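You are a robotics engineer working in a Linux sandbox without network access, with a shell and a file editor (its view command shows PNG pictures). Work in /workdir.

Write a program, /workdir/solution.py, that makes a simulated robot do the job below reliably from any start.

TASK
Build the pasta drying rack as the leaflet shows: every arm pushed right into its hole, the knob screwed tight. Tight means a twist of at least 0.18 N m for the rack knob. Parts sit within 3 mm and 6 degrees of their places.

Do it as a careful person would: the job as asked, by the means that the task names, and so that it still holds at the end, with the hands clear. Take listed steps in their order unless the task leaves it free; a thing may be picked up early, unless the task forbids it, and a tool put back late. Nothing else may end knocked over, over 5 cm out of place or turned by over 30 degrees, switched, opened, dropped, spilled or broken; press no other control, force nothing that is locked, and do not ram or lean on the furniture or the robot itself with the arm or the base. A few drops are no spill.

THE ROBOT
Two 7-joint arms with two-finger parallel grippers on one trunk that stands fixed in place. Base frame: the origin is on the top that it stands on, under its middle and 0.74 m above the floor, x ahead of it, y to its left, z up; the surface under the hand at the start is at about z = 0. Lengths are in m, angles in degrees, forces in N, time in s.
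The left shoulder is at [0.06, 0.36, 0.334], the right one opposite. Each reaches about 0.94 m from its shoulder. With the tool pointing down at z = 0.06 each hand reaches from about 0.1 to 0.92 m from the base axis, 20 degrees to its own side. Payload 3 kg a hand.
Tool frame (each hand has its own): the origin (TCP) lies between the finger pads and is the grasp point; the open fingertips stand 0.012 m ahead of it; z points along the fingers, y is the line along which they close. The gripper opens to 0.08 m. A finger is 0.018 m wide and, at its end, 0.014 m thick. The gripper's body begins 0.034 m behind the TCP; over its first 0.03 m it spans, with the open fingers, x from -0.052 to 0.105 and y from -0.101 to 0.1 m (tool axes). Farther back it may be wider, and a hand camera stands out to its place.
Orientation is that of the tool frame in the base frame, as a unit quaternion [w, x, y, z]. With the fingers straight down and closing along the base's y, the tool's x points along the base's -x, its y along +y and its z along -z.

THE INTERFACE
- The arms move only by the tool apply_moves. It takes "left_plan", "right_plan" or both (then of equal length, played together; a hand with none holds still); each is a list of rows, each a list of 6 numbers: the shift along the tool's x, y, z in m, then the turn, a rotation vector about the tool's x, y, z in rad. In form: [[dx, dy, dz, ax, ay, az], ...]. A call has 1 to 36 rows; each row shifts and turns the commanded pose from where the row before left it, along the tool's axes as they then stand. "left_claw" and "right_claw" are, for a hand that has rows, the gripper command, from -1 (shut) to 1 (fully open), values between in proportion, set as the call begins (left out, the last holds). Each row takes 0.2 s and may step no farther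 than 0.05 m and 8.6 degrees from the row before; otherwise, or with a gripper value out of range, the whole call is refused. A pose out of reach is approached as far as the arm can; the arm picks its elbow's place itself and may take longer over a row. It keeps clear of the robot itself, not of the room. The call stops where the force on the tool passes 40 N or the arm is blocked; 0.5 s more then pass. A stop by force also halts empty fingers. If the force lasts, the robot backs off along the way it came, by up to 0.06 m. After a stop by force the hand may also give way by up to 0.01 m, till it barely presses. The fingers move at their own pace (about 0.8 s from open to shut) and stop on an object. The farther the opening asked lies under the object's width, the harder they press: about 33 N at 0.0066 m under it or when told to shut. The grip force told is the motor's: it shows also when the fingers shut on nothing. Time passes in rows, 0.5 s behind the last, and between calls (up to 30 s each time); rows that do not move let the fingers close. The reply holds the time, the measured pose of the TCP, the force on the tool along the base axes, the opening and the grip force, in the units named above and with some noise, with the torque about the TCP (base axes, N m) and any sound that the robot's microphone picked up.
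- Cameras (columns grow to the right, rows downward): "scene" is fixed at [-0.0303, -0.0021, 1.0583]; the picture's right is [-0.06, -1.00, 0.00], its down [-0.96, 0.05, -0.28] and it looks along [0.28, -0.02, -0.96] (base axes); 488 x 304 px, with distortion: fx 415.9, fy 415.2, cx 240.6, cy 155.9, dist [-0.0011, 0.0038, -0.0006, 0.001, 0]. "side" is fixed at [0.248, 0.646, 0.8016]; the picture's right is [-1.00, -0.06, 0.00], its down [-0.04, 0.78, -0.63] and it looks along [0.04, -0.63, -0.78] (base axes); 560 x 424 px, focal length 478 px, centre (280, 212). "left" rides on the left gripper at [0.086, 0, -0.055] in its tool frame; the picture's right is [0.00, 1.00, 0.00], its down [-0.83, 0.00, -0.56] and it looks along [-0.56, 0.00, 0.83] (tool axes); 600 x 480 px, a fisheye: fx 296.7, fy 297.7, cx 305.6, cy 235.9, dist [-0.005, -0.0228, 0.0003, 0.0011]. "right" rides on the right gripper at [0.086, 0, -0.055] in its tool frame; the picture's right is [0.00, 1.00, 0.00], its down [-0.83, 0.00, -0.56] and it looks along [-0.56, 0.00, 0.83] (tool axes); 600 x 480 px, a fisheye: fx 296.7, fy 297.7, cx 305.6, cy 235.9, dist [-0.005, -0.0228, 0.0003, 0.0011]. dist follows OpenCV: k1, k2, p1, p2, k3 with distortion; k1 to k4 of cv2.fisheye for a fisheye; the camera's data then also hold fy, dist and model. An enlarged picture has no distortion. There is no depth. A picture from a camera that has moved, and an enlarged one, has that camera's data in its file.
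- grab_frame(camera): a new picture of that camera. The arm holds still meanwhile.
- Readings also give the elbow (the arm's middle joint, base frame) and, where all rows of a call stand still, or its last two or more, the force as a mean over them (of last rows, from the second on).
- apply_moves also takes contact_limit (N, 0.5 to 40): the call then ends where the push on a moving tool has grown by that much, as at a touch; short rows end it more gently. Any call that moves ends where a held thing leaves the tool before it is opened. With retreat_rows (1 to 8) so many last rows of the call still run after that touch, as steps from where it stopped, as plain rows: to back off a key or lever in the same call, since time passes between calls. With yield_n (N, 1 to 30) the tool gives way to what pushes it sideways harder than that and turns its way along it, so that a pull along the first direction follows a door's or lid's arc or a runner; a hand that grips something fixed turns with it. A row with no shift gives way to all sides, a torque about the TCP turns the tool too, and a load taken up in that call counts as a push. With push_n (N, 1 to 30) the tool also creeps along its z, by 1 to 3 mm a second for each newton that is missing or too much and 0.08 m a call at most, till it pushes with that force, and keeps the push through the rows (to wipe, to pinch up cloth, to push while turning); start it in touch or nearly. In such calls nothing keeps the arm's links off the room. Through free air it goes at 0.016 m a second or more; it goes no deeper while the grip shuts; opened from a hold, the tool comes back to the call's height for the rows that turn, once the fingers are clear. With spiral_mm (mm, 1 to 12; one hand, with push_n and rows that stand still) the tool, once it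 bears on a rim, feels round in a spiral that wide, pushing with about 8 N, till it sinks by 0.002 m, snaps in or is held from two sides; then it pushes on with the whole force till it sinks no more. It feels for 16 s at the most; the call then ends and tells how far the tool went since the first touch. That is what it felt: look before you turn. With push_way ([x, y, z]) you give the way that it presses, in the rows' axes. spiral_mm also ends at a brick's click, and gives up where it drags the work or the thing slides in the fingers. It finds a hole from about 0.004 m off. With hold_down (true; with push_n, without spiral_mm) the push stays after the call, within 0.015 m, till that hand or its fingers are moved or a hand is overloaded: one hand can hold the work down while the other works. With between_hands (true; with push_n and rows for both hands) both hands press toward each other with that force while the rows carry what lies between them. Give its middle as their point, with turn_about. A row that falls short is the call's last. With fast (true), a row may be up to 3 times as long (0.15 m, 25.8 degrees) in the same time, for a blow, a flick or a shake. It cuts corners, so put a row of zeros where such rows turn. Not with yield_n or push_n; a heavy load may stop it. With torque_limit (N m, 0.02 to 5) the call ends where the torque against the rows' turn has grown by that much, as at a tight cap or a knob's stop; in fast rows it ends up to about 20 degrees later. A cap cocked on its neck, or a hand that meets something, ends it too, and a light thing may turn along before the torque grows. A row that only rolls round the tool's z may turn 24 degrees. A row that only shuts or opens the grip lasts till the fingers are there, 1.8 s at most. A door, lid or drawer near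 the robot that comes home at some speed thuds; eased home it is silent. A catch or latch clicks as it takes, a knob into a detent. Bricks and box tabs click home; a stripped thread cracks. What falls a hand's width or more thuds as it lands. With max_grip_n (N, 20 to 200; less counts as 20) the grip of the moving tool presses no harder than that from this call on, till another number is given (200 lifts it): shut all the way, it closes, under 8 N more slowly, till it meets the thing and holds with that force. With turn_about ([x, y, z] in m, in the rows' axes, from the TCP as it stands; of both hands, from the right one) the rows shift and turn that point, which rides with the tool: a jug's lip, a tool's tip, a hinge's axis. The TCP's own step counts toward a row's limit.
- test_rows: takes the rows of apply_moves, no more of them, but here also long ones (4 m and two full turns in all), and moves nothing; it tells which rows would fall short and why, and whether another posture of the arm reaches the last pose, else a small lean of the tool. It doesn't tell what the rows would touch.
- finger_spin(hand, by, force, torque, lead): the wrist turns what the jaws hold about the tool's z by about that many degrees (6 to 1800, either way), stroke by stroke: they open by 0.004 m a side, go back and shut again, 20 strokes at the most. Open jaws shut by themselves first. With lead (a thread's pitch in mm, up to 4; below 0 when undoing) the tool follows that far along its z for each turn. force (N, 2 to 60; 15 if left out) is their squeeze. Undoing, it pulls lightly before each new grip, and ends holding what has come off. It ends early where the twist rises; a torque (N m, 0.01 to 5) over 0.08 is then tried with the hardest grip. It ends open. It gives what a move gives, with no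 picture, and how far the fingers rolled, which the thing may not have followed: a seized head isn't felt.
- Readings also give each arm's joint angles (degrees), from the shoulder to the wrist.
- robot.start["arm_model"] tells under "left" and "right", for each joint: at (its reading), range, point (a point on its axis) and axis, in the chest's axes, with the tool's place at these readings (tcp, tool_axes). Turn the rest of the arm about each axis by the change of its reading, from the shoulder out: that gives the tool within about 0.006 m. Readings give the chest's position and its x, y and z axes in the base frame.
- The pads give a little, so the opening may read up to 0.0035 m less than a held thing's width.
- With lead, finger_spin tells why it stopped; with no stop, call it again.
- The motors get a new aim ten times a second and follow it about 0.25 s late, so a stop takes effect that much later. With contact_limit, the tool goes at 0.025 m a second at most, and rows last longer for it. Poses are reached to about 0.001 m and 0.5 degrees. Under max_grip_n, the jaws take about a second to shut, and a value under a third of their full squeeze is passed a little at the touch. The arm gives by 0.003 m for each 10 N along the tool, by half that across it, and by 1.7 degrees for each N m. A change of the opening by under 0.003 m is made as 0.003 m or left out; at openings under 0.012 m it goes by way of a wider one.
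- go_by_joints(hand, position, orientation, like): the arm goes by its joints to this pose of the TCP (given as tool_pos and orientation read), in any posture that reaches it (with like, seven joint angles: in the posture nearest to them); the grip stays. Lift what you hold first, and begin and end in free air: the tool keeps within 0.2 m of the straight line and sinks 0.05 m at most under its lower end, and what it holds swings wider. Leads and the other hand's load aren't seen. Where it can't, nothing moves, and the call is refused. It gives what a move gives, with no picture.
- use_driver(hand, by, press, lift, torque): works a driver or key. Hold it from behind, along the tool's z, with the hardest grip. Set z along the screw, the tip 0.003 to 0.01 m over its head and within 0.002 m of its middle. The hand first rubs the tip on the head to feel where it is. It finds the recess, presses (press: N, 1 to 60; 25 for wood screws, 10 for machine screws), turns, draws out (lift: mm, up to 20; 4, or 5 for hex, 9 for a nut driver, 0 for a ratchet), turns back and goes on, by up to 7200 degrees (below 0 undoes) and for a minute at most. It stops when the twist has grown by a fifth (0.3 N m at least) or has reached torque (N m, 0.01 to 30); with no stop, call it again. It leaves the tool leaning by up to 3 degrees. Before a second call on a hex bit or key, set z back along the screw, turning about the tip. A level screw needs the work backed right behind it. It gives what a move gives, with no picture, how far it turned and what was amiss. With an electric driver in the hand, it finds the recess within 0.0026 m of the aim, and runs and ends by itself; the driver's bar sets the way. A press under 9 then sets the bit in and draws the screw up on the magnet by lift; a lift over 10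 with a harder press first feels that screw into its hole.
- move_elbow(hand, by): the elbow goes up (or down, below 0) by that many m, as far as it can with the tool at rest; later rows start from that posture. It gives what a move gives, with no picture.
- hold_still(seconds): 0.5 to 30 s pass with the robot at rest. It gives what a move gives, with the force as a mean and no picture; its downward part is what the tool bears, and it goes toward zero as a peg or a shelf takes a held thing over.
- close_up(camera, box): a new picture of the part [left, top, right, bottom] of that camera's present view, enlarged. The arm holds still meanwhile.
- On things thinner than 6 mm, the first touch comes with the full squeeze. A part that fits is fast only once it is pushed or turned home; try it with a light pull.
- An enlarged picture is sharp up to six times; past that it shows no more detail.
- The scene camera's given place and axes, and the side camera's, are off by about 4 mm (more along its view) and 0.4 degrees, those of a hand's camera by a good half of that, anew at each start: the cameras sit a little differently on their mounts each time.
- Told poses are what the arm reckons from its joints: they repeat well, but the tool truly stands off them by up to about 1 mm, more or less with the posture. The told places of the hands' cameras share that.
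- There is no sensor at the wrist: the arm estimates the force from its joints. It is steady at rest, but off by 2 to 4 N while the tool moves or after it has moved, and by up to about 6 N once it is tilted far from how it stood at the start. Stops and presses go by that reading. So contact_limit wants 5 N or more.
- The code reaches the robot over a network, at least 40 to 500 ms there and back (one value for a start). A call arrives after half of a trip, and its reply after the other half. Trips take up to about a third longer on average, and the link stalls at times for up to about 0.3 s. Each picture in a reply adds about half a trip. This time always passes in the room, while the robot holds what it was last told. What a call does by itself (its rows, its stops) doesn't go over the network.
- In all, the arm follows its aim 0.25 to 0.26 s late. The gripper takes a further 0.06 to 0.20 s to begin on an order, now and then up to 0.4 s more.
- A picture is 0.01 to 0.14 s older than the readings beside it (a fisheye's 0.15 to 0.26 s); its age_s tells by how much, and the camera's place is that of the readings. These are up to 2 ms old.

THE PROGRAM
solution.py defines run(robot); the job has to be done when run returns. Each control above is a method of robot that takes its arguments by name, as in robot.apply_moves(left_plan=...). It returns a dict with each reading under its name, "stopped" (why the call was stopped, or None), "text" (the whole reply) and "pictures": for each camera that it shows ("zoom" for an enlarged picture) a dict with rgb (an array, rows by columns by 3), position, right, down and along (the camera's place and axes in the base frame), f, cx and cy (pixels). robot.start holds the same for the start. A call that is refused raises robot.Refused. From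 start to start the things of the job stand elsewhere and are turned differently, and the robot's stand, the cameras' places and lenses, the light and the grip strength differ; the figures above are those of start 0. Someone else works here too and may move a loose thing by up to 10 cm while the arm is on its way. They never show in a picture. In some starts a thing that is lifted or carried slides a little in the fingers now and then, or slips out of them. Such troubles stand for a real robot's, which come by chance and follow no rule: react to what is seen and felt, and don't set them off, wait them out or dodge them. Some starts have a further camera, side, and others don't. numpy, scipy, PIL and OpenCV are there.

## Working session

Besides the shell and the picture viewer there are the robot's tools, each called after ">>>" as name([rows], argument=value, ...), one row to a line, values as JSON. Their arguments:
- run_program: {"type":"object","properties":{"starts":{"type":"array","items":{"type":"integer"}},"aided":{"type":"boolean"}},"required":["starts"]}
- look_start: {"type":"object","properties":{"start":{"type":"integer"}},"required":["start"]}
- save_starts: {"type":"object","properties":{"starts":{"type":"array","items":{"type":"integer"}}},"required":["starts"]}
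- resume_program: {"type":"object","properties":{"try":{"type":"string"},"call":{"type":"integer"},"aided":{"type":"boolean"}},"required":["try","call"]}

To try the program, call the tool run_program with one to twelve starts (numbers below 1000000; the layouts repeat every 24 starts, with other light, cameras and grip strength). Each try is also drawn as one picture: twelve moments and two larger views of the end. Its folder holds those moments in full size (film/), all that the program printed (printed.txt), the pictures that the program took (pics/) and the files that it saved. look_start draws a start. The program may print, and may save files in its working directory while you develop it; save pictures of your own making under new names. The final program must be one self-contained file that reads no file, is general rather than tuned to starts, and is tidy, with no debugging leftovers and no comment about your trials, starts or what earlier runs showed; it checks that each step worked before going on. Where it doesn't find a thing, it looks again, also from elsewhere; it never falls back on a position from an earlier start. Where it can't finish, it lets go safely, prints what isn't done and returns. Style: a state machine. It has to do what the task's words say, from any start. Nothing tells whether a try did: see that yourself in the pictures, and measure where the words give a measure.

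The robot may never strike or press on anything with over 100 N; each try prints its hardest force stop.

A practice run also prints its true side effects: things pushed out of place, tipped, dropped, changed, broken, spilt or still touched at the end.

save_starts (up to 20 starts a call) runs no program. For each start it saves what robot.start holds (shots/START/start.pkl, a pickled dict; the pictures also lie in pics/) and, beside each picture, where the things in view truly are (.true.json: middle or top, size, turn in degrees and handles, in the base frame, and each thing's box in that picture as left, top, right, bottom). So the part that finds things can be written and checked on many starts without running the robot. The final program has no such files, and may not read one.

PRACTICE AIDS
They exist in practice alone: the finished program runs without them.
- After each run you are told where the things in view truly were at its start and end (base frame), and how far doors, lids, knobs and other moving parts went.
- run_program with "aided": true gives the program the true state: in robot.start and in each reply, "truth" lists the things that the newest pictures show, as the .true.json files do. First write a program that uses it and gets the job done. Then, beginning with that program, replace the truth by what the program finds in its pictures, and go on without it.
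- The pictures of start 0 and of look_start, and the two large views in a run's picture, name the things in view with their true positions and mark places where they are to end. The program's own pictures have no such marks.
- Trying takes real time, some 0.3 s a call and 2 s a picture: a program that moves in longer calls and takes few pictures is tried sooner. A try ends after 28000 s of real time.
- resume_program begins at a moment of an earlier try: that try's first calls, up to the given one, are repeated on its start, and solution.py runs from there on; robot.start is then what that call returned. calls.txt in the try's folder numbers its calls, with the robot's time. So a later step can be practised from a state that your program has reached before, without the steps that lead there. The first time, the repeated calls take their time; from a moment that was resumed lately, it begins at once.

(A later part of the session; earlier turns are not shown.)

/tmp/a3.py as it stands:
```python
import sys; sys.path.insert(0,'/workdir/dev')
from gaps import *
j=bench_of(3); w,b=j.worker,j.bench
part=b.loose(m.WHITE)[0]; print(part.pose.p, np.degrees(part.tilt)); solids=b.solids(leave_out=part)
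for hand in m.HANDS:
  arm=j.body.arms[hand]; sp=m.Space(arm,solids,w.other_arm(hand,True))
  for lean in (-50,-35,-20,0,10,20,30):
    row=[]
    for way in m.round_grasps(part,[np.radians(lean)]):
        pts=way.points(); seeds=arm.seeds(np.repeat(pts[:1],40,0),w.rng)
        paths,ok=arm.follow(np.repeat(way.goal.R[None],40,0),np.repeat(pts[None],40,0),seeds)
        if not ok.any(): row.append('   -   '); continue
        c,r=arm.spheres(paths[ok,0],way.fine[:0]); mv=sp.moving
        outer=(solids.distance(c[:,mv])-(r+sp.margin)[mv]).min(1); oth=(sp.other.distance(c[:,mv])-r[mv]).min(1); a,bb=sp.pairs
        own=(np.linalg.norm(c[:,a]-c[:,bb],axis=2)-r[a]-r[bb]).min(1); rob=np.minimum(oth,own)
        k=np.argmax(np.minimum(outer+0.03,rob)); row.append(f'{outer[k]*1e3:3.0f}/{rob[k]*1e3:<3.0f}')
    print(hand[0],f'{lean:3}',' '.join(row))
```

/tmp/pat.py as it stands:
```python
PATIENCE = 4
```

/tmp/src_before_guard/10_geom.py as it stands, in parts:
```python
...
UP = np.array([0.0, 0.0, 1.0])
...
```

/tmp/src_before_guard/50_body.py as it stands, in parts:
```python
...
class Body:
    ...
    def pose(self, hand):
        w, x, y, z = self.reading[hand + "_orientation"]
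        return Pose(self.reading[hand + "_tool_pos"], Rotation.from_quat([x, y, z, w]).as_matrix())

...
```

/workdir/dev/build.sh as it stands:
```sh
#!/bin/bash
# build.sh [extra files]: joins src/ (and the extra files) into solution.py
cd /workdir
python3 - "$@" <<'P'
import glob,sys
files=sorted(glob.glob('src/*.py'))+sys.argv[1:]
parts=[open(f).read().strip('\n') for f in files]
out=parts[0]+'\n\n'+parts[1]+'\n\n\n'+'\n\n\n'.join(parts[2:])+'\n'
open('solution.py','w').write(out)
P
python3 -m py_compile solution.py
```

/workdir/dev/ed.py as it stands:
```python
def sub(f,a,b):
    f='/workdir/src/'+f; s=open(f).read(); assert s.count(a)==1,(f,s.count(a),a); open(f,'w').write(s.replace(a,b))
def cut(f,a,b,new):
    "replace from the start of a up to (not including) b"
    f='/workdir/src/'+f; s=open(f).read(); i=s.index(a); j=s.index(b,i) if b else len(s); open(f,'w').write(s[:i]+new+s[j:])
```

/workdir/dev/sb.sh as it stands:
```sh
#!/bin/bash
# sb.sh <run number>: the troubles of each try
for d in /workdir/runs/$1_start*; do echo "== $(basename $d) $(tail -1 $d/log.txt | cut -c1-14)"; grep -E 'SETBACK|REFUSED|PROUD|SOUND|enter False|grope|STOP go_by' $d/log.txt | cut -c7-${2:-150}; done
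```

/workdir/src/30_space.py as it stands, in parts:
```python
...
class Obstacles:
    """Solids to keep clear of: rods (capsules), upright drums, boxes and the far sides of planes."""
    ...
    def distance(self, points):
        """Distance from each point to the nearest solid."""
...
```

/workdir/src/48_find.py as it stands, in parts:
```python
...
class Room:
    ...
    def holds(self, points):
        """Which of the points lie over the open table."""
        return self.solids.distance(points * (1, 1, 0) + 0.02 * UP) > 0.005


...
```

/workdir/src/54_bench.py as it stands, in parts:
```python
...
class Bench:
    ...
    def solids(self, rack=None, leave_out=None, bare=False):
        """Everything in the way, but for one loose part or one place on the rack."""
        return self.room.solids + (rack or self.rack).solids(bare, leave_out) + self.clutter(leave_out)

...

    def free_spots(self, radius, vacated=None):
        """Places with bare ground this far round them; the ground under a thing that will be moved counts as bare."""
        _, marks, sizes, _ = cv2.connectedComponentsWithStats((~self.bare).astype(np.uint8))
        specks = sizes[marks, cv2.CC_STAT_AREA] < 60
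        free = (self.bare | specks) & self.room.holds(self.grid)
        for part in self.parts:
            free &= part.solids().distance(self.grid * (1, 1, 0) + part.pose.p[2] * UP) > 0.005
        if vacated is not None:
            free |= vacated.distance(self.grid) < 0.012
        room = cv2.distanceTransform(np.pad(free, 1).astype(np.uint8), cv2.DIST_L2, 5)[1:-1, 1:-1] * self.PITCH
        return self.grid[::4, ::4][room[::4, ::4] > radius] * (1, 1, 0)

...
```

View /workdir/dev/v.png

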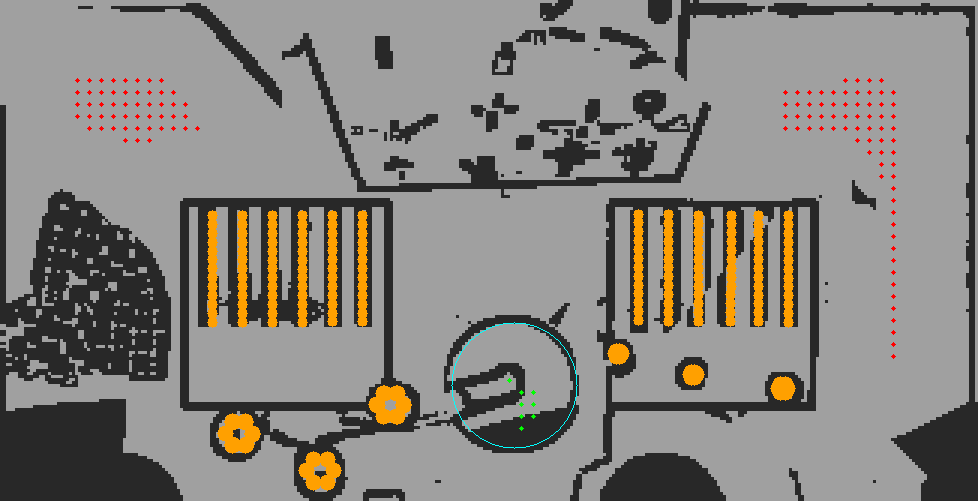

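View /workdir/runs/041_start47/pics/000_scene.png

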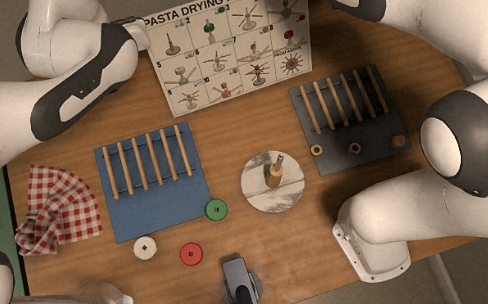

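```bash
cd /workdir && ./py - <<'P'
from ed import *
cut('54_bench.py','''        _, marks, sizes, _ = cv2''','''        room = cv2.distanceTransform''','''        free = self.bare | (vacated.distance(self.grid) < 0.012)
        _, marks, sizes, _ = cv2.connectedComponentsWithStats((~free).astype(np.uint8))
        specks = sizes[marks, cv2.CC_STAT_AREA] < 60
        free = (free | specks) & self.room.holds(self.grid)
        for part in self.parts:
            free &= part.solids().distance(self.grid * (1, 1, 0) + part.pose.p[2] * UP) > 0.005
''')
sub('54_bench.py','def free_spots(self, radius, vacated=None):','def free_spots(self, radius, vacated=Obstacles()):')
P
dev/build.sh; (timeout 550 ./py dev/sim.py 0 23 14 > /tmp/s1.txt 2>&1 &  sed -i 's/for lean in (-50,-35,-20,0,10,20,30):/for lean,sh in [(l,s) for l in (-70,-60,-50,-35,-20,0,20,35) for s in (0,0.008)]:/; s/m.round_grasps(part,\[np.radians(lean)\])/[m.grasp(part,m.end_grip(part.kind,a,np.radians(lean)).shifted(sh*m.UP)) for a in np.arange(24)*np.pi\/12]/' /tmp/a3.py;  ./py /tmp/a3.py > /tmp/s2.txt 2>&1; wait); cat /tmp/s1.txt; cut -c1-200 /tmp/s2.txt
```

```text
23 OK 60s stand [ 0.234 -0.162]->[ 0.304 -0.092]; stage kno[,0.23,-0.52]r>[ 0.42 -0.64] | low [(-0.13, 'take spa[,0.25,-0.4,]r'), (-0.11, 'take arm[,0.39,-0.45]r'), (0.26, 'take spa[,0.28,-0.3,]l')]
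14 OK 71s stand [ 0.246 -0.27 ]->[ 0.4   -0.229]; stage arm[,0.4,,-0.47]r>[ 0.58 -0.58] | low [(0.11, 'take arm[,0.4,,-0.47]r'), (0.23, 'take spa[,0.28,-0.51]r'), (0.25, 'take arm[,0.4,,-0.43]r')]
[0.19246639 0.40545133 0.02065324] 10.435278432244957
l -70  -5/62    2/64    1/64   -1/62   -3/53   -6/30   -9/7   -12/-18 -15/-42 -17/-60 -19/-78 -20/-82 -20/-98 -24/-120 -18/-90 -17/-85 -18/-86 -49/-70 -51/-53  -6/-32  -9/-8   -1/16   -0/40   -8/59 
l -70  -0/68    6/70    5/70    3/69    0/60   -3/38   -6/13   -9/-12 -13/-38 -15/-60 -17/-78 -18/-82 -19/-95 -25/-117 -17/-91 -15/-81 -16/-85  -9/-68  -6/-52  -8/-28 -16/-2   -7/23    0/47   -5/64 
l -60   4/44   11/45   12/45   10/44    8/43    5/26    2/3    -1/-21  -4/-43  -6/-59  -8/-70    -       -       -       -       -       -       -       -     -1/-35  -7/-11   0/13   12/36    2/36 
l -60   9/49   17/50   17/50   15/49   12/47    9/33    6/9     3/-16  -0/-40  -3/-59 -33/-70    -       -       -       -       -       -       -    -10/-52  -5/-30 -10/-6   -2/19   11/43    5/47 
l -50  11/27   17/26   23/26   21/26   19/27   16/21   13/-2   10/-24    -       -       -       -       -       -       -       -       -       -       -       -       -    -14/8   -34/29   12/27 
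l -50  17/31   23/31   29/31    7/31   25/31   21/28   18/5    15/-19    -       -       -       -       -       -       -       -       -       -       -       -       -    -11/14   22/32    5/31 
l -35    -       -       -       -       -       -       -       -       -       -       -       -       -       -       -       -       -       -       -       -       -       -       -       -   
l -35    -       -       -       -       -       -       -       -       -       -       -       -       -       -       -       -       -       -       -       -       -       -       -       -   
l -20    -       -       -       -       -       -       -       -       -       -       -       -       -       -       -       -       -       -       -       -       -       -       -       -   
l -20    -       -       -       -       -       -       -       -       -       -       -       -       -       -       -       -       -       -       -       -       -       -       -       -   
l   0    -       -       -       -       -       -       -       -       -       -       -       -       -       -       -       -       -       -       -       -       -       -       -       -   
l   0    -       -       -       -       -       -       -       -       -       -       -       -       -       -       -       -       -       -       -       -       -       -       -       -   
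l  20    -       -       -       -       -       -       -       -       -       -       -       -       -       -       -       -       -       -       -       -       -       -       -       -   
l  20    -       -       -       -       -       -       -       -       -       -       -       -       -       -       -       -       -       -       -       -       -       -       -       -   
l  35    -       -       -       -       -       -       -       -       -       -       -       -       -       -       -       -       -       -       -       -       -       -       -       -   
l  35    -       -       -       -       -       -       -       -       -       -       -       -       -       -       -       -       -       -       -       -       -       -       -       -   
r -70    -       -       -       -       -       -       -       -       -       -       -       -       -    -37/-120 -44/-90 -17/-85 -16/-86 -30/-70    -     -6/-32  -9/-8   -1/16   -0/40   -8/59 
r -70    -       -       -       -       -       -       -       -       -       -       -       -       -    -39/-117 -17/-91 -15/-81 -16/-85 -27/-68    -     -8/-28 -16/-2   -7/23    0/47   -5/64 
r -60    -       -       -       -       -       -       -       -       -       -       -       -    -36/-76 -43/-102  -8/-95  -6/-82 -38/-76  -5/-66 -32/-54  -1/-35  -7/-11  -8/13   12/36    2/43 
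r -60    -       -       -       -       -       -       -       -       -       -       -       -    -43/-78 -44/-98 -26/-93  -3/-84  -0/-77   3/-64 -35/-52 -40/-30 -10/-6   -2/19   11/43    5/47 
r -50    -       -       -       -       -       -       -       -       -       -       -       -    -42/-70   2/-92   3/-91 -44/-74   8/-79  10/-71 -14/-53   6/-37 -31/-15   3/8    15/29   12/27 
r -50    -       -       -       -       -       -       -       -       -       -       -       -    -40/-70 -41/-94   7/-93 -46/-75  12/-82   8/-68  -7/-51   6/-32   4/-10  10/14   22/31   15/31 
r -35  21/1      -       -       -       -       -       -       -       -       -       -       -    -40/-75 -44/-98  20/-101  21/-75 -38/-69  27/-64  29/-55  21/-39  19/-21  23/-0   28/16   25/8  
r -35  27/-6     -       -       -       -       -       -       -       -       -       -       -    -46/-71 -42/-93  26/-96  27/-73 -42/-74  33/-66  31/-55  17/-39  20/-19  24/2    20/18    1/10 
r -20  31/-17    -       -       -       -       -       -       -       -       -       -    -25/-78 -42/-73 -41/-94  30/-103  30/-87  35/-65   7/-49  41/-57   6/-45  35/-32  38/-36  44/-10  23/-5 
r -20  37/-25    -       -       -       -       -       -       -       -       -       -     42/-79 -38/-73 -44/-96  38/-106  37/-88  41/-65  48/-52  46/-59  40/-46  38/-32  41/-34  48/-10  43/-17
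r   0  41/-53  34/-51  34/-49  38/-45  46/-53  45/-45  45/-43  43/-49  43/-48  48/-48  52/-43  52/-46  41/-45  34/-44  34/-43  38/-43  46/-49  45/-44  45/-45  45/-49  47/-48 -35/-100  18/-76  54/-49
r   0  48/-52  42/-52  42/-52  46/-49  53/-49  53/-46  52/-48  51/-48  51/-48  56/-47  60/-46  60/-46  48/-45  42/-45  42/-47  46/-46  40/-44  53/-51  52/-48  53/-50  54/-48 -35/-94  19/-75  60/-55
r  20 -44/-73 -43/-94  20/-103  23/-87  27/-65 -19/-49  21/-57   7/-45  10/-32  15/-13  20/7    37/-12  31/-16    -       -       -       -       -       -       -       -       -       -    -27/-78
r  20 -46/-73 -43/-96  27/-106  30/-88  34/-65 -33/-52  26/-59  14/-46  18/-32  23/-12  34/3    21/-5   37/-18    -       -       -       -       -       -       -       -       -       -    -19/-79
r  35 -46/-75 -37/-98  -9/-101  -6/-75 -38/-69 -39/-64   9/-55 -18/-39 -17/-21 -12/-0   13/21    3/21    6/5      -       -       -       -       -       -       -       -       -       -       -   
r  35 -47/-70 -33/-93  -3/-96   0/-73 -24/-74 -40/-66  12/-55 -15/-39 -17/-19 -11/2    -6/24  -10/24   10/10     -       -       -       -       -       -       -       -       -       -       -   
```

View /workdir/runs/041_start51/pics/000_scene.png

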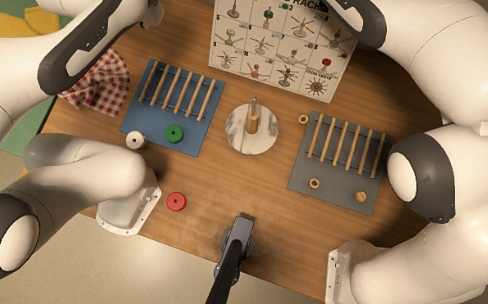

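```bash
cd /workdir && dev/build.sh dev/hook.py /tmp/pat.py
```

```text
(no output)
```

>>> run_program(starts=[75,62,71,48,50,56,63,49,52,53,54,55])

```text
start 75: the program ran to its end; ended at 1895 s after 907 calls; force stops 0; side effects: none; picture: runs/043_start75/film.png
truly, at the start (base frame, m): pasta rack stand middle [0.349, 0.072, 0.141], turned 91.0 degrees; green rack hub middle [0.251, 0.297, 0.021], turned 8.0 degrees; rack arm middle [0.39, 0.44, 0.024], turned 0.0 degrees; rack arm middle [0.39, -0.125, 0.024], turned 0.0 degrees; rack arm middle [0.39, 0.4, 0.024], turned 0.0 degrees; rack arm middle [0.39, -0.165, 0.024], turned 0.0 degrees; rack spacer middle [0.429, -0.076, 0.015], turned 62.0 degrees; white rack hub middle [0.192, 0.404, 0.019], turned -143.0 degrees; rack arm middle [0.39, 0.36, 0.024], turned 0.0 degrees; rack arm middle [0.39, -0.205, 0.024], turned 0.0 degrees; rack arm middle [0.39, 0.32, 0.024], turned 0.0 degrees; rack arm middle [0.39, -0.245, 0.024], turned 0.0 degrees; rack spacer middle [0.243, -0.163, 0.019], turned 146.0 degrees; red rack hub middle [0.055, 0.214, 0.013], turned 158.0 degrees; rack arm middle [0.39, 0.28, 0.024], turned 0.0 degrees; rack arm middle [0.39, -0.285, 0.024], turned 0.0 degrees
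truly, at the end (base frame, m): pasta rack stand middle [0.349, 0.072, 0.141], turned 91.0 degrees; green rack hub middle [0.348, 0.072, 0.163], turned 1.0 degrees; rack arm middle [0.426, 0.031, 0.256], turned -29.0 degrees; rack arm middle [0.261, 0.07, 0.159], turned -179.0 degrees; rack arm middle [0.392, 0.148, 0.256], turned -120.0 degrees; rack arm middle [0.435, 0.073, 0.16], turned 1.0 degrees; rack spacer middle [0.349, 0.073, 0.187], turned 64.0 degrees; white rack hub middle [0.349, 0.073, 0.211], turned -149.0 degrees; rack arm middle [0.395, -0.002, 0.207], turned -59.0 degrees; rack arm middle [0.304, 0.147, 0.207], turned 121.0 degrees; rack arm middle [0.424, 0.118, 0.207], turned 31.0 degrees; rack arm middle [0.274, 0.028, 0.207], turned -149.0 degrees; rack spacer middle [0.349, 0.073, 0.235], turned 151.0 degrees; red rack hub middle [0.349, 0.073, 0.259], turned -119.0 degrees; rack arm middle [0.347, 0.159, 0.16], turned -89.0 degrees; rack arm middle [0.273, 0.115, 0.256], turned -29.0 degrees
Not done: 1 x knob not fitted; the knob is not tight (no knob is to be found).

start 62: the program ran to its end; ended at 15 s after 12 calls; force stops 0; side effects: none; picture: runs/043_start62/film.png
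truly, at the start (base frame, m): pasta rack stand middle [0.246, -0.269, 0.141], turned -80.0 degrees; green rack hub middle [0.124, -0.077, 0.013], turned -40.0 degrees; rack arm middle [0.39, 0.14, 0.024], turned 0.0 degrees; rack arm middle [0.399, -0.427, 0.024], turned -2.0 degrees; rack arm middle [0.39, 0.1, 0.024], turned 0.0 degrees; rack arm middle [0.398, -0.467, 0.024], turned -2.0 degrees; rack spacer middle [0.276, -0.515, 0.019], turned 179.0 degrees; white rack hub middle [0.248, 0.13, 0.021], turned -60.0 degrees; rack arm middle [0.39, 0.06, 0.024], turned 0.0 degrees; rack arm middle [0.396, -0.507, 0.024], turned -2.0 degrees; rack arm middle [0.39, 0.02, 0.024], turned 0.0 degrees; rack arm middle [0.395, -0.547, 0.024], turned -2.0 degrees; rack spacer middle [0.228, -0.516, 0.019], turned 26.0 degrees; red rack hub middle [0.113, 0.105, 0.013], turned -137.0 degrees; rack arm middle [0.39, -0.02, 0.024], turned 0.0 degrees; rack arm middle [0.393, -0.587, 0.024], turned -2.0 degrees
truly, at the end (base frame, m): pasta rack stand middle [0.246, -0.269, 0.141], turned -80.0 degrees; green rack hub middle [0.124, -0.077, 0.013], turned -40.0 degrees; rack arm middle [0.39, 0.14, 0.024], turned 0.0 degrees; rack arm middle [0.399, -0.427, 0.024], turned -2.0 degrees; rack arm middle [0.39, 0.1, 0.024], turned 0.0 degrees; rack arm middle [0.398, -0.467, 0.024], turned -2.0 degrees; rack spacer middle [0.276, -0.515, 0.019], turned 179.0 degrees; white rack hub middle [0.248, 0.13, 0.021], turned -60.0 degrees; rack arm middle [0.39, 0.06, 0.024], turned 0.0 degrees; rack arm middle [0.396, -0.507, 0.024], turned -2.0 degrees; rack arm middle [0.39, 0.02, 0.024], turned 0.0 degrees; rack arm middle [0.395, -0.547, 0.024], turned -2.0 degrees; rack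 spacer middle [0.228, -0.516, 0.019], turned 26.0 degrees; red rack hub middle [0.113, 0.105, 0.013], turned -137.0 degrees; rack arm middle [0.39, -0.02, 0.024], turned 0.0 degrees; rack arm middle [0.393, -0.587, 0.024], turned -2.0 degrees
Not done: 1 x green hub not fitted; 2 x spacer not fitted; 1 x white hub not fitted; 1 x red hub not fitted; 1 x knob not fitted; 12 x arm not fitted; the knob is not tight (out of reach).

start 71: the program ran to its end; ended at 1197 s after 660 calls; force stops 0; side effects: none; picture: runs/043_start71/film.png
truly, at the start (base frame, m): pasta rack stand middle [0.235, -0.163, 0.141], turned 172.0 degrees; green rack hub middle [0.208, 0.003, 0.02], turned -12.0 degrees; rack arm middle [0.39, 0.24, 0.024], turned 0.0 degrees; rack arm middle [0.391, -0.328, 0.024], turned -1.0 degrees; rack arm middle [0.39, 0.2, 0.024], turned 0.0 degrees; rack arm middle [0.391, -0.368, 0.024], turned -1.0 degrees; rack spacer middle [0.277, -0.302, 0.019], turned 96.0 degrees; white rack hub middle [0.172, 0.203, 0.013], turned 157.0 degrees; rack arm middle [0.39, 0.16, 0.024], turned 0.0 degrees; rack arm middle [0.391, -0.408, 0.024], turned -1.0 degrees; rack arm middle [0.39, 0.12, 0.024], turned 0.0 degrees; rack arm middle [0.39, -0.448, 0.024], turned -1.0 degrees; rack spacer middle [0.249, -0.401, 0.019], turned 30.0 degrees; red rack hub middle [0.12, 0.096, 0.013], turned -143.0 degrees; rack arm middle [0.39, 0.08, 0.024], turned 0.0 degrees; rack arm middle [0.39, -0.488, 0.024], turned -1.0 degrees
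truly, at the end (base frame, m): pasta rack stand middle [0.304, -0.091, 0.141], turned 173.0 degrees; green rack hub middle [0.305, -0.092, 0.163], turned -7.0 degrees; rack arm middle [0.235, -0.039, 0.256], turned -37.0 degrees; rack arm middle [0.218, -0.08, 0.159], turned 173.0 degrees; rack arm middle [0.385, -0.059, 0.208], turned 22.0 degrees; rack arm middle [0.338, -0.172, 0.208], turned 113.0 degrees; rack spacer middle [0.305, -0.092, 0.187], turned 88.0 degrees; white rack hub middle [0.305, -0.092, 0.211], turned -157.0 degrees; rack arm middle [0.224, -0.124, 0.208], turned 22.0 degrees; rack arm middle [0.272, -0.011, 0.208], turned 112.0 degrees; rack arm middle [0.316, -0.005, 0.16], turned -97.0 degrees; rack arm middle [0.251, -0.161, 0.256], turned 53.0 degrees; rack spacer middle [0.305, -0.091, 0.235], turned 112.0 degrees; red rack hub middle [0.304, -0.092, 0.259], turned 143.0 degrees; rack arm middle [0.294, -0.178, 0.16], turned -97.0 degrees; rack arm middle [0.373, -0.145, 0.256], turned 142.0 degrees
The rack is built.

start 48: the program ran to its end; ended at 1332 s after 753 calls; force stops 0; side effects: none; picture: runs/043_start48/film.png
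truly, at the start (base frame, m): pasta rack stand middle [0.226, -0.043, 0.141], turned 176.0 degrees; green rack hub middle [0.029, 0.1, 0.013], turned -106.0 degrees; rack arm middle [0.34, 0.34, 0.024], turned 0.0 degrees; rack arm middle [0.334, -0.232, 0.024], turned 1.0 degrees; rack arm middle [0.34, 0.3, 0.024], turned 0.0 degrees; rack arm middle [0.334, -0.272, 0.024], turned 1.0 degrees; rack spacer middle [0.215, -0.2, 0.019], turned -124.0 degrees; white rack hub middle [0.198, 0.33, 0.021], turned -60.0 degrees; rack arm middle [0.34, 0.26, 0.024], turned 0.0 degrees; rack arm middle [0.335, -0.312, 0.024], turned 1.0 degrees; rack arm middle [0.34, 0.22, 0.024], turned 0.0 degrees; rack arm middle [0.335, -0.352, 0.024], turned 1.0 degrees; rack spacer middle [0.303, -0.169, 0.011], turned 6.0 degrees; red rack hub middle [0.198, 0.24, 0.021], turned -30.0 degrees; rack arm middle [0.34, 0.18, 0.024], turned 0.0 degrees; rack arm middle [0.336, -0.392, 0.024], turned 1.0 degrees
truly, at the end (base frame, m): pasta rack stand middle [0.226, -0.043, 0.141], turned 176.0 degrees; green rack hub middle [0.225, -0.042, 0.163], turned -4.0 degrees; rack arm middle [0.298, -0.09, 0.256], turned 147.0 degrees; rack arm middle [0.312, -0.047, 0.16], turned -3.0 degrees; rack arm middle [0.273, 0.031, 0.256], turned -122.0 degrees; rack arm middle [0.217, -0.13, 0.16], turned -96.0 degrees; rack spacer middle [0.226, -0.042, 0.235], turned -3.0 degrees; white rack hub middle [0.225, -0.042, 0.211], turned -64.0 degrees; rack arm middle [0.264, -0.12, 0.208], turned 116.0 degrees; rack arm middle [0.147, -0.08, 0.208], turned 26.0 degrees; rack arm middle [0.303, -0.003, 0.208], turned 27.0 degrees; rack arm middle [0.154, 0.006, 0.256], turned 146.0 degrees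; rack spacer middle [0.225, -0.043, 0.187], turned 3.0 degrees; red rack hub middle [0.226, -0.042, 0.259], turned -34.0 degrees; rack arm middle [0.186, 0.035, 0.208], turned 117.0 degrees; rack arm middle [0.231, 0.045, 0.16], turned 87.0 degrees
The rack is built.

start 50: the program ran to its end; ended at 1368 s after 698 calls; force stops 0; side effects: none; picture: runs/043_start50/film.png
truly, at the start (base frame, m): pasta rack stand middle [0.341, -0.159, 0.141], turned -168.0 degrees; green rack hub middle [0.199, 0.028, 0.02], turned 75.0 degrees; rack arm middle [0.39, 0.24, 0.024], turned 0.0 degrees; rack arm middle [0.371, -0.322, 0.024], turned 5.0 degrees; rack arm middle [0.39, 0.2, 0.024], turned 0.0 degrees; rack arm middle [0.375, -0.361, 0.024], turned 5.0 degrees; rack spacer middle [0.236, -0.383, 0.019], turned 145.0 degrees; white rack hub middle [0.241, 0.242, 0.021], turned 91.0 degrees; rack arm middle [0.39, 0.16, 0.024], turned 0.0 degrees; rack arm middle [0.378, -0.401, 0.024], turned 5.0 degrees; rack arm middle [0.39, 0.12, 0.024], turned 0.0 degrees; rack arm middle [0.382, -0.441, 0.024], turned 5.0 degrees; rack spacer middle [0.266, -0.457, 0.019], turned 149.0 degrees; red rack hub middle [0.054, 0.179, 0.013], turned 120.0 degrees; rack arm middle [0.39, 0.08, 0.024], turned 0.0 degrees; rack arm middle [0.386, -0.481, 0.024], turned 5.0 degrees
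truly, at the end (base frame, m): pasta rack stand middle [0.369, -0.145, 0.141], turned -168.0 degrees; green rack hub middle [0.369, -0.145, 0.163], turned 12.0 degrees; rack arm middle [0.287, -0.118, 0.256], turned -18.0 degrees; rack arm middle [0.283, -0.163, 0.159], turned -168.0 degrees; rack arm middle [0.304, -0.202, 0.208], turned -139.0 degrees; rack arm middle [0.398, -0.063, 0.256], turned 71.0 degrees; rack spacer middle [0.369, -0.145, 0.187], turned -144.0 degrees; white rack hub middle [0.369, -0.145, 0.211], turned 42.0 degrees; rack arm middle [0.311, -0.08, 0.208], turned 132.0 degrees; rack arm middle [0.351, -0.06, 0.16], turned 102.0 degrees; rack arm middle [0.427, -0.21, 0.208], turned -48.0 degrees; rack arm middle [0.435, -0.087, 0.208], turned 41.0 degrees; rack spacer middle [0.37, -0.145, 0.235], turned 176.0 degrees; red rack hub middle [0.369, -0.145, 0.259], turned 161.0 degrees; rack arm middle [0.454, -0.129, 0.16], turned 11.0 degrees; rack arm middle [0.341, -0.227, 0.256], turned -109.0 degrees
The rack is built.

start 56: the program ran to its end; ended at 1402 s after 728 calls; force stops 0; side effects: none; picture: runs/043_start56/film.png
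truly, at the start (base frame, m): pasta rack stand middle [0.267, -0.135, 0.141], turned -113.0 degrees; green rack hub middle [0.149, 0.058, 0.02], turned 0.0 degrees; rack arm middle [0.34, 0.24, 0.024], turned 0.0 degrees; rack arm middle [0.331, -0.33, 0.024], turned 2.0 degrees; rack arm middle [0.34, 0.2, 0.024], turned 0.0 degrees; rack arm middle [0.333, -0.37, 0.024], turned 2.0 degrees; rack spacer middle [0.189, -0.434, 0.019], turned -121.0 degrees; white rack hub middle [0.198, 0.23, 0.021], turned -60.0 degrees; rack arm middle [0.34, 0.16, 0.024], turned 0.0 degrees; rack arm middle [0.334, -0.41, 0.024], turned 2.0 degrees; rack arm middle [0.34, 0.12, 0.024], turned 0.0 degrees; rack arm middle [0.336, -0.45, 0.024], turned 2.0 degrees; rack spacer middle [0.252, -0.291, 0.017], turned 8.0 degrees; red rack hub middle [0.198, 0.14, 0.021], turned -30.0 degrees; rack arm middle [0.34, 0.08, 0.024], turned 0.0 degrees; rack arm middle [0.337, -0.49, 0.024], turned 2.0 degrees
truly, at the end (base frame, m): pasta rack stand middle [0.286, -0.125, 0.141], turned -113.0 degrees; green rack hub middle [0.286, -0.125, 0.163], turned -23.0 degrees; rack arm middle [0.2, -0.134, 0.208], turned 6.0 degrees; rack arm middle [0.251, -0.205, 0.159], turned -114.0 degrees; rack arm middle [0.296, -0.211, 0.208], turned -84.0 degrees; rack arm middle [0.206, -0.092, 0.16], turned 157.0 degrees; rack spacer middle [0.287, -0.124, 0.187], turned 31.0 degrees; white rack hub middle [0.286, -0.125, 0.211], turned 7.0 degrees; rack arm middle [0.276, -0.038, 0.208], turned 96.0 degrees; rack arm middle [0.373, -0.115, 0.208], turned -174.0 degrees; rack arm middle [0.321, -0.046, 0.16], turned -113.0 degrees; rack arm middle [0.338, -0.195, 0.256], turned -54.0 degrees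; rack spacer middle [0.286, -0.124, 0.235], turned 72.0 degrees; red rack hub middle [0.286, -0.125, 0.259], turned 37.0 degrees; rack arm middle [0.235, -0.055, 0.256], turned -54.0 degrees; rack arm middle [0.217, -0.178, 0.256], turned -143.0 degrees
The rack is built.

start 63: the program ran to its end; ended at 1345 s after 698 calls; force stops 0; side effects: none; picture: runs/043_start63/film.png
truly, at the start (base frame, m): pasta rack stand middle [0.253, -0.129, 0.141], turned 162.0 degrees; green rack hub middle [0.155, 0.036, 0.013], turned 7.0 degrees; rack arm middle [0.39, 0.24, 0.024], turned 0.0 degrees; rack arm middle [0.381, -0.339, 0.024], turned -4.0 degrees; rack arm middle [0.39, 0.2, 0.024], turned 0.0 degrees; rack arm middle [0.378, -0.379, 0.024], turned -4.0 degrees; rack spacer middle [0.264, -0.371, 0.019], turned 12.0 degrees; white rack hub middle [0.087, 0.184, 0.013], turned 114.0 degrees; rack arm middle [0.39, 0.16, 0.024], turned 0.0 degrees; rack arm middle [0.376, -0.419, 0.024], turned -4.0 degrees; rack arm middle [0.39, 0.12, 0.024], turned 0.0 degrees; rack arm middle [0.373, -0.458, 0.024], turned -4.0 degrees; rack spacer middle [0.247, -0.313, 0.019], turned 127.0 degrees; red rack hub middle [0.251, 0.078, 0.021], turned -5.0 degrees; rack arm middle [0.39, 0.08, 0.024], turned 0.0 degrees; rack arm middle [0.37, -0.498, 0.024], turned -4.0 degrees
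truly, at the end (base frame, m): pasta rack stand middle [0.256, -0.097, 0.141], turned 162.0 degrees; green rack hub middle [0.257, -0.097, 0.163], turned -18.0 degrees; rack arm middle [0.314, -0.162, 0.256], turned 132.0 degrees; rack arm middle [0.174, -0.07, 0.16], turned 162.0 degrees; rack arm middle [0.171, -0.114, 0.208], turned -168.0 degrees; rack arm middle [0.239, -0.011, 0.208], turned -79.0 degrees; rack spacer middle [0.256, -0.096, 0.235], turned 78.0 degrees; white rack hub middle [0.256, -0.096, 0.211], turned -168.0 degrees; rack arm middle [0.341, -0.079, 0.208], turned -168.0 degrees; rack arm middle [0.274, -0.181, 0.208], turned 102.0 degrees; rack arm middle [0.229, -0.179, 0.16], turned 71.0 degrees; rack arm middle [0.198, -0.032, 0.256], turned 132.0 degrees; rack spacer middle [0.257, -0.097, 0.187], turned 110.0 degrees; red rack hub middle [0.256, -0.097, 0.259], turned -48.0 degrees; rack arm middle [0.285, -0.015, 0.16], turned 71.0 degrees; rack arm middle [0.192, -0.156, 0.256], turned 43.0 degrees
The rack is built.

start 49: the program ran to its end; ended at 1176 s after 684 calls; force stops 0; side effects: none; picture: runs/043_start49/film.png
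truly, at the start (base frame, m): pasta rack stand middle [0.29, 0.015, 0.141], turned -90.0 degrees; green rack hub middle [0.162, 0.157, 0.013], turned -41.0 degrees; rack arm middle [0.39, 0.39, 0.024], turned 0.0 degrees; rack arm middle [0.39, -0.175, 0.024], turned 0.0 degrees; rack arm middle [0.39, 0.35, 0.024], turned 0.0 degrees; rack arm middle [0.39, -0.215, 0.024], turned 0.0 degrees; rack spacer middle [0.396, -0.11, 0.011], turned -122.0 degrees; white rack hub middle [0.067, 0.207, 0.013], turned -83.0 degrees; rack arm middle [0.39, 0.31, 0.024], turned 0.0 degrees; rack arm middle [0.39, -0.255, 0.024], turned 0.0 degrees; rack arm middle [0.39, 0.27, 0.024], turned 0.0 degrees; rack arm middle [0.39, -0.295, 0.024], turned 0.0 degrees; rack spacer middle [0.314, -0.129, 0.016], turned -91.0 degrees; red rack hub middle [0.213, 0.354, 0.021], turned 72.0 degrees; rack arm middle [0.39, 0.23, 0.024], turned 0.0 degrees; rack arm middle [0.39, -0.335, 0.024], turned 0.0 degrees
truly, at the end (base frame, m): pasta rack stand middle [0.29, 0.015, 0.141], turned -90.0 degrees; green rack hub middle [0.289, 0.015, 0.163], turned -90.0 degrees; rack arm middle [0.214, 0.058, 0.256], turned -30.0 degrees; rack arm middle [0.289, 0.102, 0.159], turned 90.0 degrees; rack arm middle [0.246, -0.06, 0.256], turned 60.0 degrees; rack arm middle [0.376, 0.015, 0.16], turned 180.0 degrees; rack spacer middle [0.289, 0.014, 0.187], turned -76.0 degrees; white rack hub middle [0.289, 0.015, 0.211], turned -60.0 degrees; rack arm middle [0.332, -0.062, 0.208], turned 119.0 degrees; rack arm middle [0.214, -0.029, 0.208], turned -150.0 degrees; rack arm middle [0.245, 0.09, 0.208], turned 120.0 degrees; rack arm middle [0.364, 0.059, 0.208], turned -150.0 degrees;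 rack spacer middle [0.289, 0.015, 0.235], turned 14.0 degrees; red rack hub middle [0.289, 0.015, 0.259], turned -120.0 degrees; rack arm middle [0.203, 0.014, 0.16], turned 0.0 degrees; rack arm middle [0.333, 0.09, 0.256], turned -120.0 degrees
The rack is built.

start 52: the program ran to its end; ended at 1189 s after 698 calls; force stops 0; side effects: none; picture: runs/043_start52/film.png
truly, at the start (base frame, m): pasta rack stand middle [0.294, -0.133, 0.141], turned -167.0 degrees; green rack hub middle [0.225, 0.026, 0.021], turned 160.0 degrees; rack arm middle [0.39, 0.24, 0.024], turned 0.0 degrees; rack arm middle [0.39, -0.325, 0.024], turned 0.0 degrees; rack arm middle [0.39, 0.2, 0.024], turned 0.0 degrees; rack arm middle [0.39, -0.365, 0.024], turned 0.0 degrees; rack spacer middle [0.348, -0.283, 0.017], turned -74.0 degrees; white rack hub middle [0.084, 0.212, 0.013], turned 151.0 degrees; rack arm middle [0.39, 0.16, 0.024], turned 0.0 degrees; rack arm middle [0.39, -0.405, 0.024], turned 0.0 degrees; rack arm middle [0.39, 0.12, 0.024], turned 0.0 degrees; rack arm middle [0.39, -0.445, 0.024], turned 0.0 degrees; rack spacer middle [0.284, -0.269, 0.011], turned -2.0 degrees; red rack hub middle [0.106, 0.108, 0.013], turned -64.0 degrees; rack arm middle [0.39, 0.08, 0.024], turned 0.0 degrees; rack arm middle [0.39, -0.485, 0.024], turned 0.0 degrees
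truly, at the end (base frame, m): pasta rack stand middle [0.32, -0.098, 0.141], turned -167.0 degrees; green rack hub middle [0.32, -0.099, 0.163], turned 105.0 degrees; rack arm middle [0.257, -0.158, 0.208], turned -137.0 degrees; rack arm middle [0.299, -0.014, 0.16], turned -76.0 degrees; rack arm middle [0.38, -0.161, 0.208], turned 133.0 degrees; rack arm middle [0.383, -0.038, 0.208], turned -136.0 degrees; rack spacer middle [0.319, -0.098, 0.235], turned 20.0 degrees; white rack hub middle [0.32, -0.098, 0.211], turned -137.0 degrees; rack arm middle [0.26, -0.034, 0.208], turned -47.0 degrees; rack arm middle [0.295, -0.182, 0.256], turned -106.0 degrees; rack arm middle [0.342, -0.183, 0.16], turned 105.0 degrees; rack arm middle [0.403, -0.123, 0.256], turned 163.0 degrees; rack spacer middle [0.32, -0.098, 0.187], turned 11.0 degrees; red rack hub middle [0.32, -0.098, 0.259], turned -107.0 degrees; rack arm middle [0.404, -0.077, 0.16], turned -166.0 degrees; rack arm middle [0.236, -0.074, 0.256], turned -16.0 degrees
The rack is built.

start 53: the program ran to its end; ended at 1219 s after 701 calls; force stops 0; side effects: none; picture: runs/043_start53/film.png
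truly, at the start (base frame, m): pasta rack stand middle [0.334, -0.051, 0.141], turned -120.0 degrees; green rack hub middle [0.057, 0.129, 0.013], turned -69.0 degrees; rack arm middle [0.39, 0.34, 0.024], turned 0.0 degrees; rack arm middle [0.368, -0.223, 0.024], turned 3.0 degrees; rack arm middle [0.39, 0.3, 0.024], turned 0.0 degrees; rack arm middle [0.37, -0.263, 0.024], turned 3.0 degrees; rack spacer middle [0.216, -0.231, 0.019], turned 72.0 degrees; white rack hub middle [0.248, 0.33, 0.021], turned -60.0 degrees; rack arm middle [0.39, 0.26, 0.024], turned 0.0 degrees; rack arm middle [0.373, -0.303, 0.024], turned 3.0 degrees; rack arm middle [0.39, 0.22, 0.024], turned 0.0 degrees; rack arm middle [0.375, -0.343, 0.024], turned 3.0 degrees; rack spacer middle [0.262, -0.35, 0.019], turned 154.0 degrees; red rack hub middle [0.245, 0.203, 0.021], turned 88.0 degrees; rack arm middle [0.39, 0.18, 0.024], turned 0.0 degrees; rack arm middle [0.378, -0.383, 0.024], turned 3.0 degrees
truly, at the end (base frame, m): pasta rack stand middle [0.335, -0.051, 0.141], turned -119.0 degrees; green rack hub middle [0.335, -0.051, 0.163], turned -119.0 degrees; rack arm middle [0.29, 0.023, 0.256], turned 121.0 degrees; rack arm middle [0.411, -0.095, 0.16], turned -30.0 degrees; rack arm middle [0.26, -0.096, 0.256], turned 31.0 degrees; rack arm middle [0.292, -0.127, 0.16], turned -120.0 degrees; rack spacer middle [0.334, -0.05, 0.235], turned 42.0 degrees; white rack hub middle [0.334, -0.051, 0.211], turned -89.0 degrees; rack arm middle [0.421, -0.051, 0.208], turned -180.0 degrees; rack arm middle [0.333, 0.036, 0.208], turned -89.0 degrees; rack arm middle [0.335, -0.138, 0.208], turned -90.0 degrees; rack arm middle [0.247, -0.052, 0.208], turned -180.0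 degrees; rack spacer middle [0.334, -0.051, 0.187], turned -115.0 degrees; red rack hub middle [0.335, -0.051, 0.259], turned 31.0 degrees; rack arm middle [0.377, 0.024, 0.16], turned -119.0 degrees; rack arm middle [0.378, -0.127, 0.256], turned 120.0 degrees
The rack is built.

start 54: the program ran to its end; ended at 1614 s after 863 calls; force stops 0; side effects: none; picture: runs/043_start54/film.png
truly, at the start (base frame, m): pasta rack stand middle [0.348, -0.131, 0.141], turned -156.0 degrees; green rack hub middle [0.197, 0.039, 0.02], turned -170.0 degrees; rack arm middle [0.391, 0.238, 0.024], turned -1.0 degrees; rack arm middle [0.381, -0.34, 0.024], turned 5.0 degrees; rack arm middle [0.39, 0.198, 0.024], turned -1.0 degrees; rack arm middle [0.384, -0.38, 0.024], turned 5.0 degrees; rack spacer middle [0.317, -0.302, 0.017], turned -162.0 degrees; white rack hub middle [0.151, 0.221, 0.013], turned -77.0 degrees; rack arm middle [0.39, 0.158, 0.024], turned -1.0 degrees; rack arm middle [0.387, -0.419, 0.024], turned 5.0 degrees; rack arm middle [0.389, 0.118, 0.024], turned -1.0 degrees; rack arm middle [0.391, -0.459, 0.024], turned 5.0 degrees; rack spacer middle [0.215, -0.308, 0.016], turned -174.0 degrees; red rack hub middle [0.252, 0.246, 0.021], turned -18.0 degrees; rack arm middle [0.389, 0.078, 0.024], turned -1.0 degrees; rack arm middle [0.394, -0.499, 0.024], turned 5.0 degrees
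truly, at the end (base frame, m): pasta rack stand middle [0.416, -0.098, 0.141], turned -156.0 degrees; green rack hub middle [0.416, -0.099, 0.163], turned -156.0 degrees; rack arm middle [0.503, -0.109, 0.256], turned 173.0 degrees; rack arm middle [0.495, -0.062, 0.159], turned -154.0 degrees; rack arm middle [0.468, -0.029, 0.208], turned 53.0 degrees; rack arm middle [0.486, -0.151, 0.208], turned -37.0 degrees; rack spacer middle [0.417, -0.099, 0.187], turned -143.0 degrees; white rack hub middle [0.416, -0.099, 0.211], turned -126.0 degrees; rack arm middle [0.364, -0.169, 0.208], turned -127.0 degrees; rack arm middle [0.346, -0.047, 0.208], turned 144.0 degrees; rack arm middle [0.381, -0.019, 0.16], turned -66.0 degrees; rack arm middle [0.408, -0.185, 0.256], turned 85.0 degrees; rack spacer middle [0.416, -0.099, 0.235], turned -157.0 degrees; red rack hub middle [0.416, -0.099, 0.259], turned -96.0 degrees; rack arm middle [0.337, -0.134, 0.16], turned -156.0 degrees; rack arm middle [0.33, -0.09, 0.256], turned -6.0 degrees
The rack is built.

start 55: the program ran to its end; ended at 1291 s after 701 calls; force stops 0; side effects: none; picture: runs/043_start55/film.png
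truly, at the start (base frame, m): pasta rack stand middle [0.243, -0.109, 0.141], turned 178.0 degrees; green rack hub middle [0.252, 0.058, 0.021], turned -93.0 degrees; rack arm middle [0.405, 0.24, 0.024], turned -3.0 degrees; rack arm middle [0.368, -0.33, 0.024], turned -1.0 degrees; rack arm middle [0.402, 0.2, 0.024], turned -3.0 degrees; rack arm middle [0.368, -0.37, 0.024], turned -1.0 degrees; rack spacer middle [0.404, -0.29, 0.017], turned -80.0 degrees; white rack hub middle [0.241, 0.19, 0.021], turned 115.0 degrees; rack arm middle [0.4, 0.16, 0.024], turned -3.0 degrees; rack arm middle [0.367, -0.41, 0.024], turned -1.0 degrees; rack arm middle [0.398, 0.12, 0.024], turned -3.0 degrees; rack arm middle [0.366, -0.45, 0.024], turned -1.0 degrees; rack spacer middle [0.288, -0.262, 0.011], turned 152.0 degrees; red rack hub middle [0.113, 0.053, 0.013], turned 112.0 degrees; rack arm middle [0.396, 0.08, 0.024], turned -3.0 degrees; rack arm middle [0.365, -0.49, 0.024], turned -1.0 degrees
truly, at the end (base frame, m): pasta rack stand middle [0.304, -0.097, 0.141], turned 178.0 degrees; green rack hub middle [0.305, -0.097, 0.163], turned -92.0 degrees; rack arm middle [0.382, -0.057, 0.208], turned -153.0 degrees; rack arm middle [0.218, -0.093, 0.159], turned 178.0 degrees; rack arm middle [0.264, -0.02, 0.208], turned 118.0 degrees; rack arm middle [0.377, -0.144, 0.256], turned -32.0 degrees; rack spacer middle [0.305, -0.097, 0.187], turned -80.0 degrees; white rack hub middle [0.305, -0.096, 0.211], turned 118.0 degrees; rack arm middle [0.345, -0.174, 0.208], turned 117.0 degrees; rack arm middle [0.23, -0.052, 0.256], turned 148.0 degrees; rack arm middle [0.301, -0.184, 0.16], turned 88.0 degrees; rack arm middle [0.228, -0.137, 0.208],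 turned -152.0 degrees; rack spacer middle [0.304, -0.096, 0.235], turned 150.0 degrees; red rack hub middle [0.304, -0.097, 0.259], turned -32.0 degrees; rack arm middle [0.308, -0.01, 0.16], turned 88.0 degrees; rack arm middle [0.257, -0.171, 0.256], turned -123.0 degrees
The rack is built.
```

```bash
cd /workdir; dev/sb.sh 043 140 | cut -c1-140; echo; cut -c1-200 runs/043_start62/log.txt | head -30
```

```text
== 043_start48  3800 1331.5 c
 553.0 c337 REFUSED go_by_joints it found no way there; nothing moved
 578.2 c352 SETBACK pick the white hub slipped out
== 043_start49  3713 1176.1 c
 858.7 c563   enter False F [-5.9, 2.7, 1.5]
 866.7 c569   enter False F [-6.7, 2.5, 1.8]
 947.4 c628 REFUSED go_by_joints it found no way there; nothing moved
== 043_start50  3934 1367.4 c
 486.4 c255 SETBACK insert out of reach
 486.4 c255 SETBACK insert out of reach
 626.2 c339   grope True [368.8, -145.0, 284.8] [-2.2, 0.5, -0.3]
1007.3 c567 REFUSED go_by_joints it found no way there; nothing moved
1009.9 c568 REFUSED go_by_joints it found no way there; nothing moved
== 043_start52  3481 1188.7 c
 293.4 c180 REFUSED go_by_joints it found no way there; nothing moved
 447.2 c282   enter False F [-1.6, 8.3, 1.1]
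== 043_start53  3786 1219.3 c
 127.5 c80 REFUSED go_by_joints it found no way there; nothing moved
 424.4 c266 SETBACK pick the fingers missed the spacer
 439.3 c272 REFUSED go_by_joints it found no way there; nothing moved
 508.3 c319   grope True [334.2, -51.5, 285.8] [2.3, 0.4, 0.7]
 845.9 c548 SETBACK pick the arm slipped out
== 043_start54  4813 1613.5 c
 139.0 c76 SETBACK pick the spacer is not where it was
 244.2 c134 SETBACK thread the stand is not where it was
 418.8 c242 REFUSED go_by_joints it found no way there; nothing moved
 511.7 c303 STOP go_by_joints stopped (left hand): the held thing left the tool
 511.7 c303 SOUND heard: thud
 514.0 c303 SETBACK insert the arm slipped out
 642.7 c378 REFUSED go_by_joints it found no way there; nothing moved
 646.9 c379 REFUSED go_by_joints it found no way there; nothing moved
 757.5 c448 SETBACK pick the arm slipped out
 953.7 c574 STOP go_by_joints stopped (left hand): the held thing left the tool
 953.7 c574 SOUND heard: thud
 956.2 c574 SETBACK thread the spacer slipped out
 993.3 c590 SETBACK choose the next spacer can't be reached
1002.0 c594 SETBACK choose the next spacer can't be reached
1013.6 c598 SETBACK choose the next spacer can't be reached
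1063.7 c617 REFUSED go_by_joints it found no way there; nothing moved
1295.2 c759   arm (4, 1) True PROUD
== 043_start55  4013 1291.3 c
 500.6 c295 REFUSED go_by_joints it found no way there; nothing moved
 503.1 c296 REFUSED go_by_joints it found no way there; nothing moved
 779.4 c466   grope True [304.6, -95.2, 253.0] [-1.0, 3.6, -0.4]
 916.6 c555   arm (4, 3) True PROUD
 921.0 c559   arm (4, 3) True PROUD
== 043_start56  3978 1401.5 c
  34.8 c24 REFUSED go_by_joints it found no way there; nothing moved
  36.8 c25 REFUSED go_by_joints it found no way there; nothing moved
 175.3 c98 SETBACK pick the spacer can't be made out in the fingers
 889.4 c508   grope True [286.4, -124.7, 284.7] [-1.6, 2.2, -1.4]
1049.5 c605 REFUSED go_by_joints it found no way there; nothing moved
== 043_start62    45   14.8 c
   7.2 c10 SETBACK calibrate out of reach
   7.2 c10 SETBACK calibrate out of reach
   7.2 c10 SETBACK calibrate out of reach
   7.2 c10 SETBACK calibrate out of reach
   7.2 c10 SETBACK calibrate out of reach
== 043_start63  3868 1344.8 c
 261.0 c140 SOUND heard: thud
 809.9 c468   grope True [255.5, -95.9, 287.5] [2.9, -1.5, 2.6]
 816.8 c471   grope True [256.1, -95.8, 267.5] [-0.3, -3.5, 3.0]
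 917.0 c530 REFUSED go_by_joints it found no way there; nothing moved
 917.0 c530 REFUSED go_by_joints it found no way there; nothing moved
 921.5 c532 REFUSED go_by_joints it found no way there; nothing moved
1012.5 c581 REFUSED go_by_joints it found no way there; nothing moved
== 043_start71  3534 1196.4 c
 294.7 c168 REFUSED go_by_joints it found no way there; nothing moved
 917.9 c569 REFUSED go_by_joints it found no way there; nothing moved
 921.4 c571 REFUSED go_by_joints it found no way there; nothing moved
== 043_start75  4915 1895.2 c
 209.6 c103 SETBACK pick the hand met something at the red hub
 254.1 c126 STOP go_by_joints stopped (left hand): the held thing left the tool
 254.1 c126 SOUND heard: thud
 261.9 c126 SETBACK set_down the knob slipped out
 476.1 c201 SETBACK search no knob is to be found
 668.8 c299 SETBACK pick the knob is not where it was
 813.3 c385   grope True [350.3, 71.5, 286.2] [-1.8, 0.9, 2.0]
 888.3 c426 REFUSED go_by_joints it found no way there; nothing moved
 891.1 c427 REFUSED go_by_joints it found no way there; nothing moved
1079.2 c548   grope True [349.1, 72.7, 287.8] [0.5, 0.1, -0.1]
1111.2 c565 SETBACK pick the hand met something at the red hub
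1118.9 c568 REFUSED go_by_joints it found no way there; nothing moved
1204.7 c613   grope True [349.8, 72.7, 284.9] [-1.0, 1.2, 1.3]
1413.8 c738 SETBACK choose the next knob can't be reached
1419.1 c742 SETBACK choose the next knob can't be reached
1436.4 c749 SETBACK choose the next knob can't be reached
1673.6 c832 SETBACK search no knob is to be found
1886.4 c902 SETBACK search no knob is to be found

   24    7.2 c6 SURVEY -> FIND_STAND 0.740 -0.880 0.425 [ 0.518 -0.215  0.   ]
   33    7.2 c8   fit spot_stand q0.15 s1.00 p[384.7, 331.7, -8.1] d[4.4, -8.2, -8.1] [0.0, -0.0, -0.0] yaw-0.0 
   38    7.2 c10   fit spot_stand q0.69 s0.99 p[244.1, -269.3, 1.4] d[-0.7, -0.7, 1.4] [0.1, 0.1, -0.0] yaw0.0 
   38    7.2 c10 FIND_STAND -> CHOOSE 
   38    7.2 c10 CHOOSE -> CALIBRATE 
   38    7.2 c10 SETBACK calibrate out of reach
   38    7.2 c10 RECOVER -> CHOOSE 
   38    7.2 c10 CHOOSE -> CALIBRATE 
   38    7.2 c10 SETBACK calibrate out of reach
   38    7.2 c10 RECOVER -> CHOOSE 
   38    7.2 c10 CHOOSE -> CALIBRATE 
   38    7.2 c10 SETBACK calibrate out of reach
   38    7.2 c10 RECOVER -> CHOOSE 
   38    7.2 c10 CHOOSE -> CALIBRATE 
   38    7.2 c10 SETBACK calibrate out of reach
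   38    7.2 c10 RECOVER -> CHOOSE 
   38    7.2 c10 CHOOSE -> CALIBRATE 
   38    7.2 c10 SETBACK calibrate out of reach
   38    7.2 c10 RECOVER -> FINISH 
   45   14.8 c12 FINISH -> END 
```

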